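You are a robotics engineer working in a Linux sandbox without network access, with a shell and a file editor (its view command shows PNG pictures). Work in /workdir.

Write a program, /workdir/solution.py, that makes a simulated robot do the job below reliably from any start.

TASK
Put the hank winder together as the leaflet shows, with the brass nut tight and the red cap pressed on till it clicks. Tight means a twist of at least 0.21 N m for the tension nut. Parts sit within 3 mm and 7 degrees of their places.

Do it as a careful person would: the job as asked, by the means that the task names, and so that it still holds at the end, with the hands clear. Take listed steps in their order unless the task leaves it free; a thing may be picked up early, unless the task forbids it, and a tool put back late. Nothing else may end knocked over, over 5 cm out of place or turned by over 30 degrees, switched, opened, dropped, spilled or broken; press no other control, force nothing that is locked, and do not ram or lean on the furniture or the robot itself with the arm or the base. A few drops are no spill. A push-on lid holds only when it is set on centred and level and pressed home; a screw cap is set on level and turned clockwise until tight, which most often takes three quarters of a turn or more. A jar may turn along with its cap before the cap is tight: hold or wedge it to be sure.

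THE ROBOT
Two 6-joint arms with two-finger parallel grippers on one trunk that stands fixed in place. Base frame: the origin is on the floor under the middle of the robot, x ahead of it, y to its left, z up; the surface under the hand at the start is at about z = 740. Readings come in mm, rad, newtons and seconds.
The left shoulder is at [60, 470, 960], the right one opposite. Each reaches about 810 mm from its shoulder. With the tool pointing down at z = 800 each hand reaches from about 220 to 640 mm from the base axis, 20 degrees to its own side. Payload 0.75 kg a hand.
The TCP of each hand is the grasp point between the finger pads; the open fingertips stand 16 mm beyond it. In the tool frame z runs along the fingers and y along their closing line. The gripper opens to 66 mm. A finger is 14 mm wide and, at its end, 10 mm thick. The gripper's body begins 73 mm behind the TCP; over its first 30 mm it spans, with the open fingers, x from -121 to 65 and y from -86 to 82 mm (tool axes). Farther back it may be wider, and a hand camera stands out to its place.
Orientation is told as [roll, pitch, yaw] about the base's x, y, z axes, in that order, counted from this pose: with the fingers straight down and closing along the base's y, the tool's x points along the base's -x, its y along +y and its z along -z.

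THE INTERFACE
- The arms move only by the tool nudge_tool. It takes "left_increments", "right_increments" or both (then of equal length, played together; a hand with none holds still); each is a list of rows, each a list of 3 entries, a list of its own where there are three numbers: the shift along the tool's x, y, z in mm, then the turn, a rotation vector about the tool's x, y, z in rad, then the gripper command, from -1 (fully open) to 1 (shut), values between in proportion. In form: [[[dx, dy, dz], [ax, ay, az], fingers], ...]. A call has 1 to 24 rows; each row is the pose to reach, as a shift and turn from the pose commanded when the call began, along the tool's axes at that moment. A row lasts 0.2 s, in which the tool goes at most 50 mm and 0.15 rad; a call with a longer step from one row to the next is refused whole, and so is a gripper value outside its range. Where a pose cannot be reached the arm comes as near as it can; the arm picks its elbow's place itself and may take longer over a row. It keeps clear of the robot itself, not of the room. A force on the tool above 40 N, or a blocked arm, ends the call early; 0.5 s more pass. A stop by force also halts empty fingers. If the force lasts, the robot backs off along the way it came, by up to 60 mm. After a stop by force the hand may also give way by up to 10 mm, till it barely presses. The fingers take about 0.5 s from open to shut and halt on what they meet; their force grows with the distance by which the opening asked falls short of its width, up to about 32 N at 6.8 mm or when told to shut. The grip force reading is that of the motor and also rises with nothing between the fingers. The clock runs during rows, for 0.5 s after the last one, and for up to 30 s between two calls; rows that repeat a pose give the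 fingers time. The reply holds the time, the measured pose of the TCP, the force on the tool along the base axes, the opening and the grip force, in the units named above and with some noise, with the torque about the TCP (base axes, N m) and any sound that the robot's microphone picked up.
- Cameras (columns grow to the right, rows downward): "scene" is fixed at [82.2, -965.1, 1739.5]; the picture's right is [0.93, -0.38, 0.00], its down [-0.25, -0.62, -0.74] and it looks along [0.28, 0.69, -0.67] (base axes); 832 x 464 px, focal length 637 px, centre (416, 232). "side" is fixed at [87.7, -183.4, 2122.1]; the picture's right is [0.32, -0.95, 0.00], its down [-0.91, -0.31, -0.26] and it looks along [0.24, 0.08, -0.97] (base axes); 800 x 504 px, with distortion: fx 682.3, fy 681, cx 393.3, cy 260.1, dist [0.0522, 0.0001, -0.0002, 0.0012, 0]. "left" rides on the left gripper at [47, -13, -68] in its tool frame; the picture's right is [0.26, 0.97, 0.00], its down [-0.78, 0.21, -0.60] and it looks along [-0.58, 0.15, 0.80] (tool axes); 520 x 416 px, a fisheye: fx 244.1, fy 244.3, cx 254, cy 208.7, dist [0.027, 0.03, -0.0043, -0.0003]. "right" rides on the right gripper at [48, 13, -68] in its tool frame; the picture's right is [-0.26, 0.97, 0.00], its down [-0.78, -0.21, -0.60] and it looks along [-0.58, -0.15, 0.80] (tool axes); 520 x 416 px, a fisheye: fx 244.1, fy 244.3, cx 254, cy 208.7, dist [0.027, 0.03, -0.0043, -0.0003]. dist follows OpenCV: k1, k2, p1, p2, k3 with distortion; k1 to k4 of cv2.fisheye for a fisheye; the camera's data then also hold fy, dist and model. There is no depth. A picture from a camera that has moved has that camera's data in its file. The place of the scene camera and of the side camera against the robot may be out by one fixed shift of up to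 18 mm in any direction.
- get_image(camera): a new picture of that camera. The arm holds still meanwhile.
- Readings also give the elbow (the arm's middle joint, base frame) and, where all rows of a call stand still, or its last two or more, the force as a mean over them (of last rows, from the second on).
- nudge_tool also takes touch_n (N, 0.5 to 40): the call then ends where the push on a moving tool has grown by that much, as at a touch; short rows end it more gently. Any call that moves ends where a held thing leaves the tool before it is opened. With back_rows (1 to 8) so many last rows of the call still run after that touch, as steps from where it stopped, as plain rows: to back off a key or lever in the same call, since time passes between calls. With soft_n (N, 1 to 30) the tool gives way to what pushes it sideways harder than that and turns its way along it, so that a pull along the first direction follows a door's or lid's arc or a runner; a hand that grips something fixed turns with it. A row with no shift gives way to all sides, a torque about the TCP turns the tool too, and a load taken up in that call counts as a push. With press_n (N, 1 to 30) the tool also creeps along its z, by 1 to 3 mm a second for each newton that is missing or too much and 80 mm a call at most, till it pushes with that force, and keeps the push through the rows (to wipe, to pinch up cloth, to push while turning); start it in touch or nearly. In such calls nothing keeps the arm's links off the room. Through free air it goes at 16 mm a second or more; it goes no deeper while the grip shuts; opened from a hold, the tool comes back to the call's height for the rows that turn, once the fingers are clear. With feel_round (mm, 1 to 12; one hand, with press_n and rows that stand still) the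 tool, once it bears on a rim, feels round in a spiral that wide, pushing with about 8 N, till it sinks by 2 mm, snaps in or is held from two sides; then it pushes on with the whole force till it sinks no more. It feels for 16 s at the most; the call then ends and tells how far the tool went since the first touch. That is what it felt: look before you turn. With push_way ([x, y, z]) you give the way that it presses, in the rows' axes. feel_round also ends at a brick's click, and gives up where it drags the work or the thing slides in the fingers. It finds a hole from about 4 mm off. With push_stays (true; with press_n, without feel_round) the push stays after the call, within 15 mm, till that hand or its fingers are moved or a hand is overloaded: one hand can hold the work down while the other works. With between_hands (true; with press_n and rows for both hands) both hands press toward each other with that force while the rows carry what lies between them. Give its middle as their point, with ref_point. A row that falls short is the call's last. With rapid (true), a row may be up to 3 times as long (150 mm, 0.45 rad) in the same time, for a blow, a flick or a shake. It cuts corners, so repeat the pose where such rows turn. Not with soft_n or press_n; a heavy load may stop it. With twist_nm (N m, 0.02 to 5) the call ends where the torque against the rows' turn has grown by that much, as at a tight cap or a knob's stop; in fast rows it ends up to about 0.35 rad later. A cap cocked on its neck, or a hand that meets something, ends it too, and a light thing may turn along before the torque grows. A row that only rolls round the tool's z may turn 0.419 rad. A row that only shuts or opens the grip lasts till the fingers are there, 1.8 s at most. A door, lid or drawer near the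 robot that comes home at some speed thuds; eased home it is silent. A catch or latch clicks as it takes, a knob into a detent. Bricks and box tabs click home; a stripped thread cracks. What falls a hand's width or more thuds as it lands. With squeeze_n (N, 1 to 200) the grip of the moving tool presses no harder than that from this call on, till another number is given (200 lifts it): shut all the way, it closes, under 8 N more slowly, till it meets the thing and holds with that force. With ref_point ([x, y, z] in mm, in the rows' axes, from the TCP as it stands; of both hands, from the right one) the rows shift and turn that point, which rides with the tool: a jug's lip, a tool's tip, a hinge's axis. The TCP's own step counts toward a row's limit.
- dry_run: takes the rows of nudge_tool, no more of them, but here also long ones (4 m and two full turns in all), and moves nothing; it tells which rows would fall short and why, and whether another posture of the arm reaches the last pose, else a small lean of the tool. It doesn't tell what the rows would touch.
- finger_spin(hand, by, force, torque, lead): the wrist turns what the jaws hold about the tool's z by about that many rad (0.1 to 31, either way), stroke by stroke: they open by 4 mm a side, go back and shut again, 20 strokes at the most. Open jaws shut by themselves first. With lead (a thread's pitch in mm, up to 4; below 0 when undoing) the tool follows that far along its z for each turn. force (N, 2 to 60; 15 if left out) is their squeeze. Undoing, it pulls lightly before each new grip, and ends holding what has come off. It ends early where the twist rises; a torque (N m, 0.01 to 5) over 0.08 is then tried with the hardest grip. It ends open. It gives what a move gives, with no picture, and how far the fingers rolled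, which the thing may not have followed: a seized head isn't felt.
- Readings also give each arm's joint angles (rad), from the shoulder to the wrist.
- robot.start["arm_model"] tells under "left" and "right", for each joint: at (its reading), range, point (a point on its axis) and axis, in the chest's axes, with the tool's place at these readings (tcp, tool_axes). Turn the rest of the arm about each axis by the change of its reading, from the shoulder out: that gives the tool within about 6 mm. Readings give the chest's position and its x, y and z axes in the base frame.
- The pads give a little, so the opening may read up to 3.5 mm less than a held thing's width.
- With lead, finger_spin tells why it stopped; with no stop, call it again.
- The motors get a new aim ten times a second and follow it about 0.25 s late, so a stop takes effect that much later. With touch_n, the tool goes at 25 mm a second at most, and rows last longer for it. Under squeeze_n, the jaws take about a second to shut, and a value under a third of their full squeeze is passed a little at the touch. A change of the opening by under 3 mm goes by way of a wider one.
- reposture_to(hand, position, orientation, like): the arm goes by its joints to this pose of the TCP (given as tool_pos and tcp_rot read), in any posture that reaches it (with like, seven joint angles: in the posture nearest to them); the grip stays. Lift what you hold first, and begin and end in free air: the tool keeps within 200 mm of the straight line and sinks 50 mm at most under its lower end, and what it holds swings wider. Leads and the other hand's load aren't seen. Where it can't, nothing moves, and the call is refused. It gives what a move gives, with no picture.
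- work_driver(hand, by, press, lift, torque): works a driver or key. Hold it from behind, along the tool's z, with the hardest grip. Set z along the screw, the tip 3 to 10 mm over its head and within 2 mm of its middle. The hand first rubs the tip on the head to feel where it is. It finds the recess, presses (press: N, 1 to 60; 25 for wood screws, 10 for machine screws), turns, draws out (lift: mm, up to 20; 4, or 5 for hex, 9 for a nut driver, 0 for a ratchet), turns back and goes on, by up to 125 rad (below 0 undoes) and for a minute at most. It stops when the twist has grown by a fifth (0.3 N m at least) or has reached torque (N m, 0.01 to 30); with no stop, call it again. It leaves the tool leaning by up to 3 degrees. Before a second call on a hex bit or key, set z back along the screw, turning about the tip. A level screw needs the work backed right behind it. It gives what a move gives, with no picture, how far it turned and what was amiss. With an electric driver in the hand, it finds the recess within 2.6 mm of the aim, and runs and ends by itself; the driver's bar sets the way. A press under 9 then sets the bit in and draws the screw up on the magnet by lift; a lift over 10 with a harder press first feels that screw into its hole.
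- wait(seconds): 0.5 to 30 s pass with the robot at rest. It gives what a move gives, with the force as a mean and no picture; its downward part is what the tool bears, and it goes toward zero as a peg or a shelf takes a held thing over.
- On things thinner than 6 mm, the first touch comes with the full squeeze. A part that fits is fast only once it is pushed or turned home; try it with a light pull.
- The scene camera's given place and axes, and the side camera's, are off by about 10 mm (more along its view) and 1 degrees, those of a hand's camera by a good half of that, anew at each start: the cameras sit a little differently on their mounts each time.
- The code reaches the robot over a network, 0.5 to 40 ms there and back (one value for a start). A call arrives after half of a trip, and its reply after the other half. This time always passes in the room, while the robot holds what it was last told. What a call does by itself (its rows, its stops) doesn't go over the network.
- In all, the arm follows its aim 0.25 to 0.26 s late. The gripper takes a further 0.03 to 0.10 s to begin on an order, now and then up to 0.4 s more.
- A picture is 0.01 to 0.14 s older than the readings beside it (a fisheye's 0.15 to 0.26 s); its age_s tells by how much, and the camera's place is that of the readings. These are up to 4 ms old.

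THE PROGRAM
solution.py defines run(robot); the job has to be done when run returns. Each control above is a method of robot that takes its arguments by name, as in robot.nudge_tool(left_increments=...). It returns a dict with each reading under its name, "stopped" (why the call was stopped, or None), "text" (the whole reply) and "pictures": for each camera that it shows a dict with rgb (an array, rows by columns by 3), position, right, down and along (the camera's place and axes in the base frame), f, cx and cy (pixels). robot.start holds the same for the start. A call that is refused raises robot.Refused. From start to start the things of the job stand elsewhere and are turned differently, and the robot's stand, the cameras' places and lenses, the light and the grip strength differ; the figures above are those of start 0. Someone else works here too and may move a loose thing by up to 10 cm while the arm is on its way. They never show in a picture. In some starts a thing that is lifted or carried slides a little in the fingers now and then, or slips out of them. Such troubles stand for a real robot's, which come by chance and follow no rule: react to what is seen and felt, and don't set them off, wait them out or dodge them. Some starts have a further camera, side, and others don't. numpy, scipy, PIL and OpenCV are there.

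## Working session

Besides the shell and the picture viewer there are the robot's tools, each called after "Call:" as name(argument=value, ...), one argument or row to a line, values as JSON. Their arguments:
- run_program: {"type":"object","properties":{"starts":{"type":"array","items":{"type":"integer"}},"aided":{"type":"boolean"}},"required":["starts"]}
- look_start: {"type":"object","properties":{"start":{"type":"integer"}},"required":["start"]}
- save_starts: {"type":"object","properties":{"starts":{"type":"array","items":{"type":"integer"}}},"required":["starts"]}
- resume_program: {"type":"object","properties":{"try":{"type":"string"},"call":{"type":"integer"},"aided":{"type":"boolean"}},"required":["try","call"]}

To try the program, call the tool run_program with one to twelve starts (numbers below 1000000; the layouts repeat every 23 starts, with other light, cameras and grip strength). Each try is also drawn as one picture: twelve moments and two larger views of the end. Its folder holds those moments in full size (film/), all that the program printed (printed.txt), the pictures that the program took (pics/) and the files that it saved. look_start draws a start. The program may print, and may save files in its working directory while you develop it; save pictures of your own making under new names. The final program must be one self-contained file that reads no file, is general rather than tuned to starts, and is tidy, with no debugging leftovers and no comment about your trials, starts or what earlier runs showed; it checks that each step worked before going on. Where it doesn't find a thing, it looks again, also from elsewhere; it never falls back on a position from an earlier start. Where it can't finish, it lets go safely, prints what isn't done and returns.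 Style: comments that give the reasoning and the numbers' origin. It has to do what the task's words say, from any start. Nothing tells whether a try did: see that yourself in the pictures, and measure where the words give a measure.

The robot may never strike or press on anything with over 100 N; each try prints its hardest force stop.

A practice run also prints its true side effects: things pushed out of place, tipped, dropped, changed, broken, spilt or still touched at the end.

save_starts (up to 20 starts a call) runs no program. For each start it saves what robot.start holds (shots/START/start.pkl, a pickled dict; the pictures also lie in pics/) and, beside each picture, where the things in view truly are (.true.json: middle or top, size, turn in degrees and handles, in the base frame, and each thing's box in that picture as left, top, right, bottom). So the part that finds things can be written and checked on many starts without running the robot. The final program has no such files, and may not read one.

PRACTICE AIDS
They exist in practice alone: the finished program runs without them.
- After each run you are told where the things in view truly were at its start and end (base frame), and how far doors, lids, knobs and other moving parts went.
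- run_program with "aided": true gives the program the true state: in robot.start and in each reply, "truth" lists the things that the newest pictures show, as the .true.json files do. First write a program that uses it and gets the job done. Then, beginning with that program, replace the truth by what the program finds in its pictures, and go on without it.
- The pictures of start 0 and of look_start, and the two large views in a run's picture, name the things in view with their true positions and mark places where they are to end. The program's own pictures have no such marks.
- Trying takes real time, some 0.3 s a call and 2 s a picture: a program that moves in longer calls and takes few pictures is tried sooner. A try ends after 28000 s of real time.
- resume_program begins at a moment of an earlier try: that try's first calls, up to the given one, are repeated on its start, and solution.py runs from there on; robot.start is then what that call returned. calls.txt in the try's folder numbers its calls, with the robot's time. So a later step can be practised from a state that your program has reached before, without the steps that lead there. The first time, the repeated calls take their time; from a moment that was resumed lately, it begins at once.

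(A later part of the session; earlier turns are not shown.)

```bash
cd /workdir && cat v/reg3.txt | tail -40 && ls src && wc -l src/* && ls runs | tail -30
```

```text
016_start1 edges 178 571 []
016_start4 edges 178 572 []
016_start5 edges 177 571 []
016_start6 edges 179 575 []
016_start7 edges 181 572 []
016_start8 edges 179 572 []
016_start14 edges 180 572 []
014_start18 edges 179 572 []
008_start22 edges 173 576 []
017_start0 edges 176 572 ['bush MISSING']
017_start2 edges 178 571 ['cork washer [-1.  2.  3.] tilt 29/27']
017_start3 edges 177 570 []
017_start9 edges 175 571 []
017_start10 edges 179 573 []
017_start11 edges 180 572 []
017_start12 edges 179 573 []
017_start13 edges 176 571 ['peg MISSING']
017_start15 edges 176 583 []
017_start16 edges 203 726 ['peg [-9. -5.  3.] tilt 21/0']
017_start17 edges 178 572 []
198 median [0.9  0.03] 90% [2.03 0.98]
a_geometry.py
b_camera.py
c_parts.py
d_hand.py
e_room.py
f_plan.py
g_worker.py
h_task.py
   177 src/a_geometry.py
   322 src/b_camera.py
   317 src/c_parts.py
   220 src/d_hand.py
   264 src/e_room.py
   200 src/f_plan.py
   177 src/g_worker.py
   501 src/h_task.py
  2178 total
016_start4
016_start5
016_start6
016_start7
016_start8
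016_start9
017_start0
017_start10
017_start11
017_start12
017_start13
017_start15
017_start16
017_start17
017_start18
017_start2
017_start3
017_start9
018_start11
018_start18
018_start19
018_start20
018_start21
018_start22
018_start23
018_start25
018_start32
018_start35
018_start36
018_start40
```

```bash
cd /workdir && cat src/a_geometry.py src/b_camera.py
```

```text
"""Assemble the hank winder.

The hand cameras first calibrate both arms on the edges of the parts board and of the winder's base. Then each
part is found, picked up, measured in the fingers, threaded on and checked, in the leaflet's order. A part that is
out of the right arm's reach, or lies on its side, is first set down upright on a free spot.

Lengths are in mm, angles in rad, poses are 4 x 4 matrices. Sizes of things and colours are measured in calibrated
hand camera pictures; the robot's figures are from its description.
"""
import re
from functools import lru_cache

import cv2
import numpy as np
from scipy.spatial.transform import Rotation

cv2.setNumThreads(1)

X, Y, Z = np.eye(3)
DEG = np.pi / 180
CROSS = np.array([np.pad(np.cross(np.eye(3), axis), (0, 1)).ravel() for axis in (X, Y, Z)])  # v @ CROSS: v x (.)
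TABLE = 740.0


class Trouble(Exception):
    """A step did not work; the caller looks again and tries anew."""


# ------------------------------------------------------------------------------------------------ poses

def norm(v):
    return np.sqrt(dot(v, v))


def unit(v):
    return v / (norm(v)[..., None] + 1e-12)


def dot(a, b):
    return np.einsum("...i,...i", a, b)


def angle(a, b):
    return np.arccos(np.clip(dot(unit(a), unit(b)), -1, 1))


def pose(turn=(0, 0, 0), shift=(0, 0, 0)):
    """Pose(s) from rotation vector(s) and position(s)."""
    turn = np.asarray(turn, float)
    K = (turn @ CROSS).reshape(turn.shape[:-1] + (4, 4))
    amount = np.sqrt(dot(turn, turn) + 1e-18)[..., None, None]
    return at(shift) @ (np.eye(4) + np.sin(amount) / amount * K + (1 - np.cos(amount)) / amount ** 2 * K @ K)


def about(axis, amount):
    return pose(np.multiply.outer(amount, axis))


def at(position):
    T = np.zeros(np.shape(position)[:-1] + (4, 4)) + np.eye(4)
    T[..., :3, 3] = position
    return T


def frame(x, z, origin):
    """Pose(s) with the given z axis and the x axis as near to x as that allows."""
    z = unit(np.asarray(z, float))
    x = unit(x - z * dot(x, z)[..., None])
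    x, z, origin = np.broadcast_arrays(x, z, origin)
    T = at(origin)
    T[..., :3, :3] = np.stack([x, np.cross(z, x), z], -1)
    return T


def inv(T):
    return np.linalg.inv(T)


def turn_of(T):
    return Rotation.from_matrix(T[..., :3, :3].reshape(-1, 3, 3)).as_rotvec().reshape(T.shape[:-2] + (3,))


def place_of(T):
    return T[..., :3, 3]


def axis_of(T):
    return T[..., :3, 2]


def rotate(T, vectors):
    return vectors @ np.swapaxes(T[..., :3, :3], -1, -2)


def apply(T, points):
    """Points (n, 3) carried by one pose or by many; one point (3,) by one pose."""
    return rotate(T, points) + (place_of(T) if T.ndim == 2 else place_of(T)[..., None, :])


def grid(*ranges):
    """All combinations of the given values, one to a row."""
    return np.stack(np.meshgrid(*ranges, indexing="ij"), -1).reshape(-1, len(ranges)).astype(float)


def block(low, high, gap):
    """Points all over a box."""
    points = grid(*(np.linspace(a, b, int(np.ceil((b - a) / gap)) + 1) for a, b in zip(low, high)))
    return points[((points == low) | (points == high)).any(1)]


# ------------------------------------------------------------------------------------------------ kinematics
# Link lengths and ranges as robot.start["arm_model"] lists them: waist, shoulder, elbow and a spherical wrist.

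SHOULDER = {"left": np.array([60.0, 470.0, 960.0]), "right": np.array([60.0, -470.0, 960.0])}
JOINT_AXES = (Z, Y, Y, Z, Y, Z)
UPPER_ARM, FOREARM, WRIST_TO_TCP = np.array([59.55, 0, 300.0]), 300.0, 199.8
LINKS = (0 * Z, UPPER_ARM, FOREARM * Z, 0 * Z, 0 * Z, WRIST_TO_TCP * Z)
# The ranges less a margin; the elbow and the wrist's pitch also keep away from their stretched (singular) poses.
JOINT_MIN = np.array([-2.9, -1.7, 0.60, -2.9, 0.20, -2.9])
JOINT_MAX = np.array([2.9, 1.19, 2.90, 2.9, 2.10, 2.9])
STRETCHED = 0.82  # below this elbow angle the joints' friction alone reads as up to 40 N along the arm
POINTING_DOWN = about(Y, np.pi)


def chain(side, q):
    """The frames of the six joints and, last, of the tool."""
    frames = [at(SHOULDER[side])]
    for j, (axis, link) in enumerate(zip(JOINT_AXES, LINKS)):
        frames.append(frames[-1] @ about(axis, q[..., j]) @ at(link))
    return frames


def forward(side, q):
    return chain(side, q)[-1]


def inverse(side, T, least_elbow=0.0):
    """Joint angles for tool pose(s), elbow up. The tool falls short of a pose that takes a straighter elbow."""
    wrist = place_of(T) - WRIST_TO_TCP * axis_of(T) - SHOULDER[side]
    upper, lean = norm(UPPER_ARM), np.arctan2(UPPER_ARM[0], UPPER_ARM[2])
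    bend = np.arccos(np.clip((dot(wrist, wrist) - upper ** 2 - FOREARM ** 2) / (2 * upper * FOREARM), -1, 1))
    bend = np.maximum(bend, least_elbow - lean)
    waist = np.arctan2(wrist[..., 1], wrist[..., 0])
    shoulder = (np.arctan2(norm(wrist[..., :2]), wrist[..., 2]) - lean
                - np.arctan2(FOREARM * np.sin(bend), upper + FOREARM * np.cos(bend)))
    M = about(Y, -shoulder - bend - lean) @ about(Z, -waist) @ T
    return np.stack([waist, shoulder, bend + lean, np.arctan2(M[..., 1, 2], M[..., 0, 2]),
                     np.arccos(np.clip(M[..., 2, 2], -1, 1)), np.arctan2(M[..., 2, 1], -M[..., 2, 0])], -1)


def room_to_limits(q):
    """How far the joint nearest to its limit is from it; below 0 the pose is not to be used."""
    return np.minimum(q - JOINT_MIN, JOINT_MAX - q).min(-1)


def read_pose(reading, side):
    turn = Rotation.from_euler("xyz", reading[side + "_tcp_rot"]).as_rotvec()
    return pose(turn, reading[side + "_tool_pos"]) @ POINTING_DOWN


# ------------------------------------------------------------------------------------------------ the gripper
# Measured from the other hand's pictures, in tool axes. A finger is a thin wedge that widens toward the rail.

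OPEN = 66.0
BITE = np.array([3.5, 0, 11.5])  # between the fingers, 4 mm behind their tips; this point is put on a part's axis
TIPS = np.array([3.5, 0, 15.5])
#                          z, x from, x to, y from, y to (y counts outward from half the opening)
FINGER_SECTIONS = np.array([[-73, -24, 24, 8, 30], [-55, -29, 29, 6.5, 27], [-45, -26, 28, 6, 26],
                            [-25, -17, 21, 4, 20], [15.5, -1.5, 9, 0, 2]])


def finger(side, width, step=8.0):
    """Rings of eight points round one finger, from the rail to the tip."""
    z = np.linspace(-73, 15.5, int(88.5 / step) + 1)
    x0, x1, y0, y1 = (np.interp(z, FINGER_SECTIONS[:, 0], column)[:, None] for column in FINGER_SECTIONS[:, 1:].T)
    u, v = np.array([[0, 0.5, 1, 1, 1, 0.5, 0, 0], [0, 0, 0, 0.5, 1, 1, 1, 0.5]])
    return np.stack([x0 + u * (x1 - x0), side * (width / 2 + y0 + v * (y1 - y0)), z[:, None] + 0 * u], -1)
# ------------------------------------------------------------------------------------------------ pictures
# A colour is (ln R/G, ln G/B, ln brightness), all against the table's, so neither the light nor a camera's cast
# or exposure changes it.

TABLE_COLOUR, WOOD, GREEN = np.array([[0, 0, 0], [0.22, 0.30, 0.0], [-0.20, 0.13, -0.42]])


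def colour_of(rgb):
    logs = np.log(np.maximum(rgb, 0.02))
    return np.stack([logs[..., 0] - logs[..., 1], logs[..., 1] - logs[..., 2],
                     np.log(np.maximum(rgb.mean(-1), 0.02))], -1)


def rgb_of(colour):
    rgb = np.exp([colour[0], 0, -colour[1]])
    return rgb / rgb.mean()


def sample(image, uv):
    """The image at pixel positions of any shape, interpolated."""
    count = uv.size // 2
    rows = np.resize(uv.astype(np.float32), (count // 1024 + 1, 1024, 2))  # cv2.remap takes no very long rows
    values = cv2.remap(image, rows, None, cv2.INTER_LINEAR, borderMode=cv2.BORDER_REPLICATE)
    return values.reshape((-1,) + image.shape[2:])[:count].reshape(uv.shape[:-1] + image.shape[2:])


class View:
    """One hand camera picture, with the joint angles and the opening it was taken at."""

    LENS_RIM = 268  # px from the centre; the fisheye's picture is black beyond

    def __init__(self, hand, picture):
        self.hand, self.q, self.width, self.raw = hand, hand.q, hand.width, picture["rgb"]
        self.focal = np.array([picture["f"], picture["fy"]])
        self.centre = np.array([picture["cx"], picture["cy"]])
        self.dist = np.r_[picture["dist"][::-1], 1]
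        camera = frame(np.asarray(picture["right"]), picture["along"], picture["position"])
        self.read_mount = inv(forward(hand.side, self.q)) @ camera
        self.white = np.full(3, 110.0)
        self.shaded = hand.load is not None  # between the fingers a part gets little light
        self.edges = {}
        self.locate()

    def locate(self, state=None):
        """Set the camera's pose on the tool and in the room from the calibration."""
        error = (self.hand.calibration.state if state is None else state)[self.hand.slots]
        self.mount = pose(error[12:], place_of(self.read_mount) + error[9:12]) @ at(-place_of(self.read_mount))
        self.mount = self.mount @ self.read_mount
        self.links = at(error[6:9]) @ np.array(np.broadcast_arrays(*chain(self.hand.side, self.q + error[:6])))
        self.tool = self.links[-1]
        self.camera = self.tool @ self.mount
        self.eye = place_of(self.camera)
        self.mask = None

    def project(self, points):
        local = (points - self.eye) @ self.camera[:3, :3]
        radius = np.hypot(local[..., 0], local[..., 1]) + 1e-9
        theta = np.arctan2(radius, local[..., 2])
        return local[..., :2] * (theta * np.polyval(self.dist, theta ** 2) / radius)[..., None] * self.focal + self.centre

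    def rays(self, uv):
        xy = (uv - self.centre) / self.focal
        radius = theta = norm(xy) + 1e-9
        for _ in range(5):
            theta = radius / np.polyval(self.dist, theta ** 2)
        local = np.concatenate([xy * (np.sin(theta) / radius)[..., None], np.cos(theta)[..., None]], -1)
        return rotate(self.camera, local)

    def inside(self, uv):
        size = np.array(self.raw.shape[1::-1])
        return np.all((uv > 3) & (uv < size - 4), -1) & (norm(uv - self.centre) < self.LENS_RIM)

    def clear(self, uv, fingers=True):
        """Which pixels are in the picture and not on the gripper. fingers: for each pixel, which of the two count."""
        if self.mask is None:
            masks = np.zeros((2, *self.raw.shape[:2]), np.uint8)
            for side, mask in zip((1, -1), masks):
                rings = self.project(apply(self.tool, finger(side, self.width).reshape(-1, 3))).reshape(-1, 8, 2)
                for pair in zip(rings, rings[1:]):
                    cv2.fillConvexPoly(mask, cv2.convexHull(np.vstack(pair).round().astype(np.int32)), 255)
            self.mask = cv2.dilate(np.dstack(masks), np.ones((7, 7), np.uint8))
        above_rail = uv[..., 1] < len(self.raw) - 44
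        return self.inside(uv) & above_rail & ~((sample(self.mask, uv) > 0) & fingers).any(-1)

    def shows(self, points):
        """Which points are in the picture, not behind the fingers and not down in a cup or a socket."""
        # A line of sight that stays between the jaws passes in front of the fingers.
        outward = np.maximum(dot(points - place_of(self.tool), self.tool[:3, 1])[..., None] * (1, -1),
                             self.mount[1, 3] * np.array([1, -1]))
        shown = self.clear(self.project(points), outward > self.width / 2 + 2)
        for plate in (BOARD, BASE):
            hollows = apply(plate.pose(self.hand.calibration.state), plate.hollows[:, :3])
            for (x, y, top), radius in zip(hollows, plate.hollows[:, 3]):
                shown &= (points[..., 2] > top) | (np.hypot(points[..., 0] - x, points[..., 1] - y) > radius)
        return shown

    def fixes(self, plate):
        """Whether it has locked on a side and on an end of the plate; the sides alone leave its place along them open."""
        ends = abs(self.edges[plate][0][:, 1]) > plate.half[1] - 1 if plate in self.edges else np.zeros(0, bool)
        return min(ends.sum(), (~ends).sum()) >= 4

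    def rgb(self, uv):
        return (sample(self.raw, uv) + np.float32(1)) / self.white.astype(np.float32)

    def colour(self, uv):
        return colour_of(self.rgb(uv))

    def normals(self, points, tangents):
        """Pixel positions of edge points and the edges' normals there, to the right of the tangents."""
        uv = self.project(points)
        along = unit(self.project(points + 0.5 * tangents) - uv)
        return uv, np.stack([-along[..., 1], along[..., 0]], -1)

    def gradients(self, points, uv, normals):
        """Pixels that each point moves along its normal for each mm that it moves along x, y and z."""
        return np.stack([dot(self.project(points + 0.1 * axis) - uv, normals) / 0.1 for axis in (X, Y, Z)], -1)

    def profiles(self, uv, normals, offsets, breadth=1):
        """RGB across edges, averaged over a few pixels along them against the grain."""
        across = uv[..., None, :] + normals[..., None, :] * offsets[:, None]
        along = np.stack([-normals[..., 1], normals[..., 0]], -1)[..., None, :]
        return sum(self.rgb(across + k * along) for k in range(-breadth, breadth + 1)) / (2 * breadth + 1)

    def balance(self):
        """Take the table as white. A camera's cast is constant, its exposure is not."""
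        uv = grid(np.arange(4, self.raw.shape[1], 4), np.arange(4, self.raw.shape[0], 4))
        rays = self.rays(uv)
        spot = self.eye + rays * ((TABLE - self.eye[2]) / np.minimum(rays[:, 2:], -1e-3))
        # Only the middle of the table, in front of both arms, is sure to be neither floor nor wall.
        uv = uv[self.clear(uv) & (abs(spot[:, 0] - 465) < 175) & (abs(spot[:, 1] + 130) < 350)]
        rgb = sum(sample(self.raw, uv + step) + 1.0 for step in grid((-1, 1), (-1, 1))) / 4
        rgb = rgb[rgb.mean(-1) > 30]
        casts = self.hand.casts
        guess = np.median(casts, 0) if casts else rgb_of((-0.08, 0))  # the table is a slightly cold grey
        grey = (abs(colour_of(rgb / guess)[:, :2]).max(-1) < (0.1 if casts else 0.17)) & (rgb.mean(-1) < 190)
        if grey.sum() > 500:
            casts.append(np.median(rgb[grey] / rgb[grey].mean(-1, keepdims=True), 0))
        cast = np.median(casts, 0) if casts else guess
        colours = colour_of(rgb / cast)
        levels = np.concatenate([colours[norm(colours[:, :2] - c[:2]) < 0.09, 2] - c[2]
                                 for c in (TABLE_COLOUR, WOOD, GREEN)])
        self.white = cast * (np.exp(np.median(levels)) if len(levels) > 50 else 110)


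# ------------------------------------------------------------------------------------------------ calibration
# The readings are a few mm and degrees off. Per arm, 15 numbers explain that to about 0.2 mm: six joint offsets,
# a shift of the arm's foot and the camera's pose on its mount. They are fitted together with the places (x, y, yaw)
# of the board and the base to the outlines of these two plates in all pictures.

class Plate:
    """A flat box whose outline is its bottom edge on the side near the camera and its top edge on the far side."""

    def __init__(self, slot, size, bottom, top, colour, hollows):
        """hollows: x, y, height of the rim and radius of whatever a part's foot may be hidden in."""
        self.slots, self.half, self.hollows = slice(slot, slot + 3), np.array(size) / 2, np.array(hollows, float)
        self.bottom, self.top, self.colour = bottom, top, colour

    def pose(self, state):
        x, y, yaw = state[self.slots]
        return pose(yaw * Z, (x, y, 0))

    def outline(self, eye):
        """Points and tangents in the plate's frame, and which of them are bottom edges."""
        rows = []
        for axis, sign in ((0, 1), (0, -1), (1, 1), (1, -1)):
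            out = sign * (X, Y)[axis]
            tangent, near = np.cross(Z, out), dot(eye, out) > self.half[axis]
            middle = out * self.half[axis] + Z * (self.bottom if near else self.top)
            reach = self.half[1 - axis] - 5
            rows += [np.r_[middle + s * tangent, tangent, near] for s in np.arange(-reach, reach + 1, 6)]
        rows = np.array(rows)
        return rows[:, :3], rows[:, 3:6], rows[:, 6] > 0

    def find_edges(self, view, state, reach):
        """Where this plate's colour gives way to the table's, within reach (px) of where it is expected."""
        T = self.pose(state)
        points, tangents, near = self.outline(apply(inv(T), view.eye))
        uv, normals = view.normals(apply(T, points), rotate(T, tangents))
        seen = view.clear(uv)
        if seen.sum() < 5:
            return None
        points, near, uv, normals = points[seen], near[seen], uv[seen], normals[seen]
        offsets = np.arange(-reach - 5, reach + 5.1, 0.5)
        rgb = view.profiles(uv, normals, offsets, 2).astype(np.float32)
        colours, level = colour_of(rgb), rgb.mean(-1)
        spread = 0.3 * np.sum(self.colour[:2] ** 2)
        plate = cv2.blur(np.exp(-norm(colours[..., :2] - self.colour[:2]) ** 2 / spread) * (level > 0.25), (5, 1))
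        table = cv2.blur(np.exp(-norm(colours[..., :2]) ** 2 / spread) * (level > 0.45) * (level < 1.5), (5, 1))
        match, offsets = plate[:, :-14] * table[:, 14:], offsets[7:-7]
        # The share of the plate's colour in each pixel; the contact shadow along a bottom edge is divided out.
        weights = rgb_of(self.colour) - 1
        share = rgb @ weights / (weights @ weights) / np.where(near[:, None], level, level[:, [level.shape[1] // 2]])
        slope = -cv2.GaussianBlur(np.gradient(share, 0.5, axis=1), (0, 0), 1.5, sigmaY=1e-3)[:, 7:-7]
        best = (match * np.clip(slope, 0, 0.3) * np.exp(-0.5 * (offsets / reach) ** 2)).argmax(1)
        best, fraction = peak(slope, best)
        rows = np.arange(len(uv))
        good = (match[rows, best] > 0.3) & (slope[rows, best] > 0.08)
        found = uv + normals * (offsets[best] + 0.5 * fraction)[:, None]
        return (points[good], found[good], normals[good]) if good.sum() >= 5 else None


def peak(values, index):
    """Climb each row of values from index to the next maximum; give its index and the sub-sample fraction."""
    def value(k):
        return np.take_along_axis(values, (index + k)[..., None], -1)[..., 0]

    for _ in range(2):
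        index = np.clip(index, 2, values.shape[-1] - 3)
        index = index + (value(1) > value(0)) - (value(-1) > value(0))
    curvature = np.minimum(value(-1) - 2 * value(0) + value(1), -1e-6)
    return index, np.clip(0.5 * (value(-1) - value(1)) / curvature, -1, 1)


# The board has the line guide's holder and two cups for pegs; the base has a socket, and later the arm's two holes.
BOARD = Plate(30, (280, 340), 743.0, 749.0, WOOD, [(90, -125, 766, 16), (90, -50, 763, 9), (90, 20, 763, 9)])
BASE = Plate(33, (99.3, 309.3), 745.0, 753.3, GREEN, [(0, 52, 775, 16), (0, 0, 797, 11), (0, -130, 797, 11)])


class Calibration:
    ARM_SPREAD = np.r_[np.array([0.6, 0.6, 0.6, 2.5, 1.5, 2.5]) * DEG, 4, 4, 2, [6] * 3, [0.5 * DEG] * 3]
    PLATE_SPREAD = np.array([60, 60, 0.15])
    # What the model leaves unexplained in any one picture; it caps the weight of that picture.
    VIEW_NOISE = np.diag(np.r_[[0.25] * 3, [0.05 * DEG] * 3] ** 2)

    def __init__(self):
        self.state = np.zeros(36)
        self.prior = self.state.copy(), np.diag(np.r_[self.ARM_SPREAD, self.ARM_SPREAD, self.PLATE_SPREAD,
                                                      self.PLATE_SPREAD] ** -2.0)
        self.information = self.prior[1]
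        self.views = []

    def find_plates(self, view):
        """First guess at both plates: the best fitting green and wooden rectangles in a top view of the table."""
        step, best = 4, {}
        xs, ys = np.arange(150, 850, step), np.arange(-800, 700, step)
        for plate in (BASE, BOARD):
            best[plate] = (0.45, None)
            for yaw in np.arange(-15, 16, 5) * DEG:
                spots = apply(about(Z, yaw), grid(xs, ys, [plate.top])).reshape(len(xs), len(ys), 3)
                uv = view.project(spots)
                colours = view.colour(uv)
                match = (norm(colours[..., :2] - plate.colour[:2]) < 0.13) & (colours[..., 2] > -0.9)
                match = (match & view.inside(uv)).astype(np.float32)
                inner, outer = (tuple(int(n) for n in (2 * plate.half[::-1] + rim) / step) for rim in (0, 40))
                within, around = (cv2.boxFilter(match, -1, size, normalize=False) for size in (inner, outer))
                score = (2 * within - around) / np.prod(inner)
                if plate is BOARD:  # this kit's board lies beside the base, to its left; another kit lies to its right
                    score[abs(spots[..., 1] - best[BASE][1][1] - 360) > 150] = 0
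                if score.max() > best[plate][0]:
                    best[plate] = (score.max(), np.r_[spots.reshape(-1, 3)[score.argmax(), :2], yaw])
            if best[plate][1] is None:
                return
        for plate, (_, place) in best.items():
            self.state[plate.slots] = self.prior[0][plate.slots] = place
            self.loosen(plate, 15)

    def terms(self, view, plate, state):
        """A picture's edge residuals, their slopes by the camera's pose, and that pose's slopes by the state."""
        points, found, normals = view.edges[plate]
        T = plate.pose(state)
        points = apply(T, points)
        uv = view.project(points)
        slopes = view.gradients(points, uv, normals)
        units = np.hypot(1, norm(slopes))  # px when far, mm when near: there the plates' rounded edges limit it
        by_camera = -np.hstack([slopes, np.cross(points - view.eye, slopes)]) / units[:, None]
        axes = np.array([link[:3, :3] @ axis for link, axis in zip(view.links, JOINT_AXES)])
        by_arm = np.zeros((6, 15))
        by_arm[:, :6] = np.hstack([np.cross(axes, view.eye - place_of(view.links[:6])), axes]).T
        by_arm[:3, 6:9] = np.eye(3)
        by_arm[:3, 9:12] = by_arm[3:, 12:] = view.tool[:3, :3]
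        by_state = np.zeros((6, len(state)))
        by_state[:, view.hand.slots] = by_arm
        by_state[:, plate.slots] = -np.array([[*X, 0, 0, 0], [*Y, 0, 0, 0], [*np.cross(Z, view.eye - place_of(T)), *Z]]).T
        return dot(uv - found, normals) / units, by_camera, by_state

    def adjust(self, views, state, prior, scale, rounds):
        """Gauss-Newton steps; residuals beyond scale count less and less."""
        for _ in range(rounds):
            information, slope = prior[1].copy(), prior[1] @ (state - prior[0])
            for view in views:
                view.locate(state)
                for plate in view.edges:
                    residuals, by_camera, by_state = self.terms(view, plate, state)
                    weighted = by_camera.T * 0.3 / (scale ** 2 * (1 + (residuals / scale) ** 2) ** (1 if scale > 4 else 2))
                    cap = by_state.T @ inv(np.eye(6) + weighted @ by_camera @ self.VIEW_NOISE)
                    information += cap @ weighted @ by_camera @ by_state
                    slope += cap @ weighted @ residuals
            state = state - np.linalg.solve(information, slope)
        for view in views:
            view.locate(state)
        return state, information

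    def add(self, view, reach, plates=(BOARD, BASE)):
        """Lock a picture onto the plates, searching ever more narrowly from reach (px), and refit.

        view.edges is left with the plates that it has locked on.
        """
        state = self.state
        for width, scale in ((45, 12), (30, 6), (16, 3), (8, 1.5), (4, 0.7), (3, 0.6)):
            if width <= reach:
                found = {plate: plate.find_edges(view, state, width) for plate in plates}
                view.edges = {plate: edges for plate, edges in found.items() if edges}
                state, information = self.adjust([view], state, (self.state, self.information), scale, 3)
        locked = [plate for plate in view.edges if np.sum(abs(self.terms(view, plate, state)[0]) < 0.6)
                  > max(12, 0.5 * len(view.edges[plate][0]))]
        if len(locked) == len(view.edges):
            self.state, self.information = state, information
        else:
            view.locate()
            self.add(view, reach, locked)

    def refine(self, view):
        """Fit anew to all pictures so far, which undoes early guesses. Only while the plates are still untouched."""
        if view.edges:
            self.views.append(view)
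            self.state, self.information = self.adjust(self.views, self.state, self.prior, 0.7, 2)

    def loosen(self, plate, shift):
        """The plates lie loose on the table: allow that one has slid by about shift since it was last seen."""
        spread = np.zeros(len(self.state))
        spread[plate.slots] = shift, shift, shift / 200
        self.information = inv(inv(self.information) + np.diag(spread ** 2))
```

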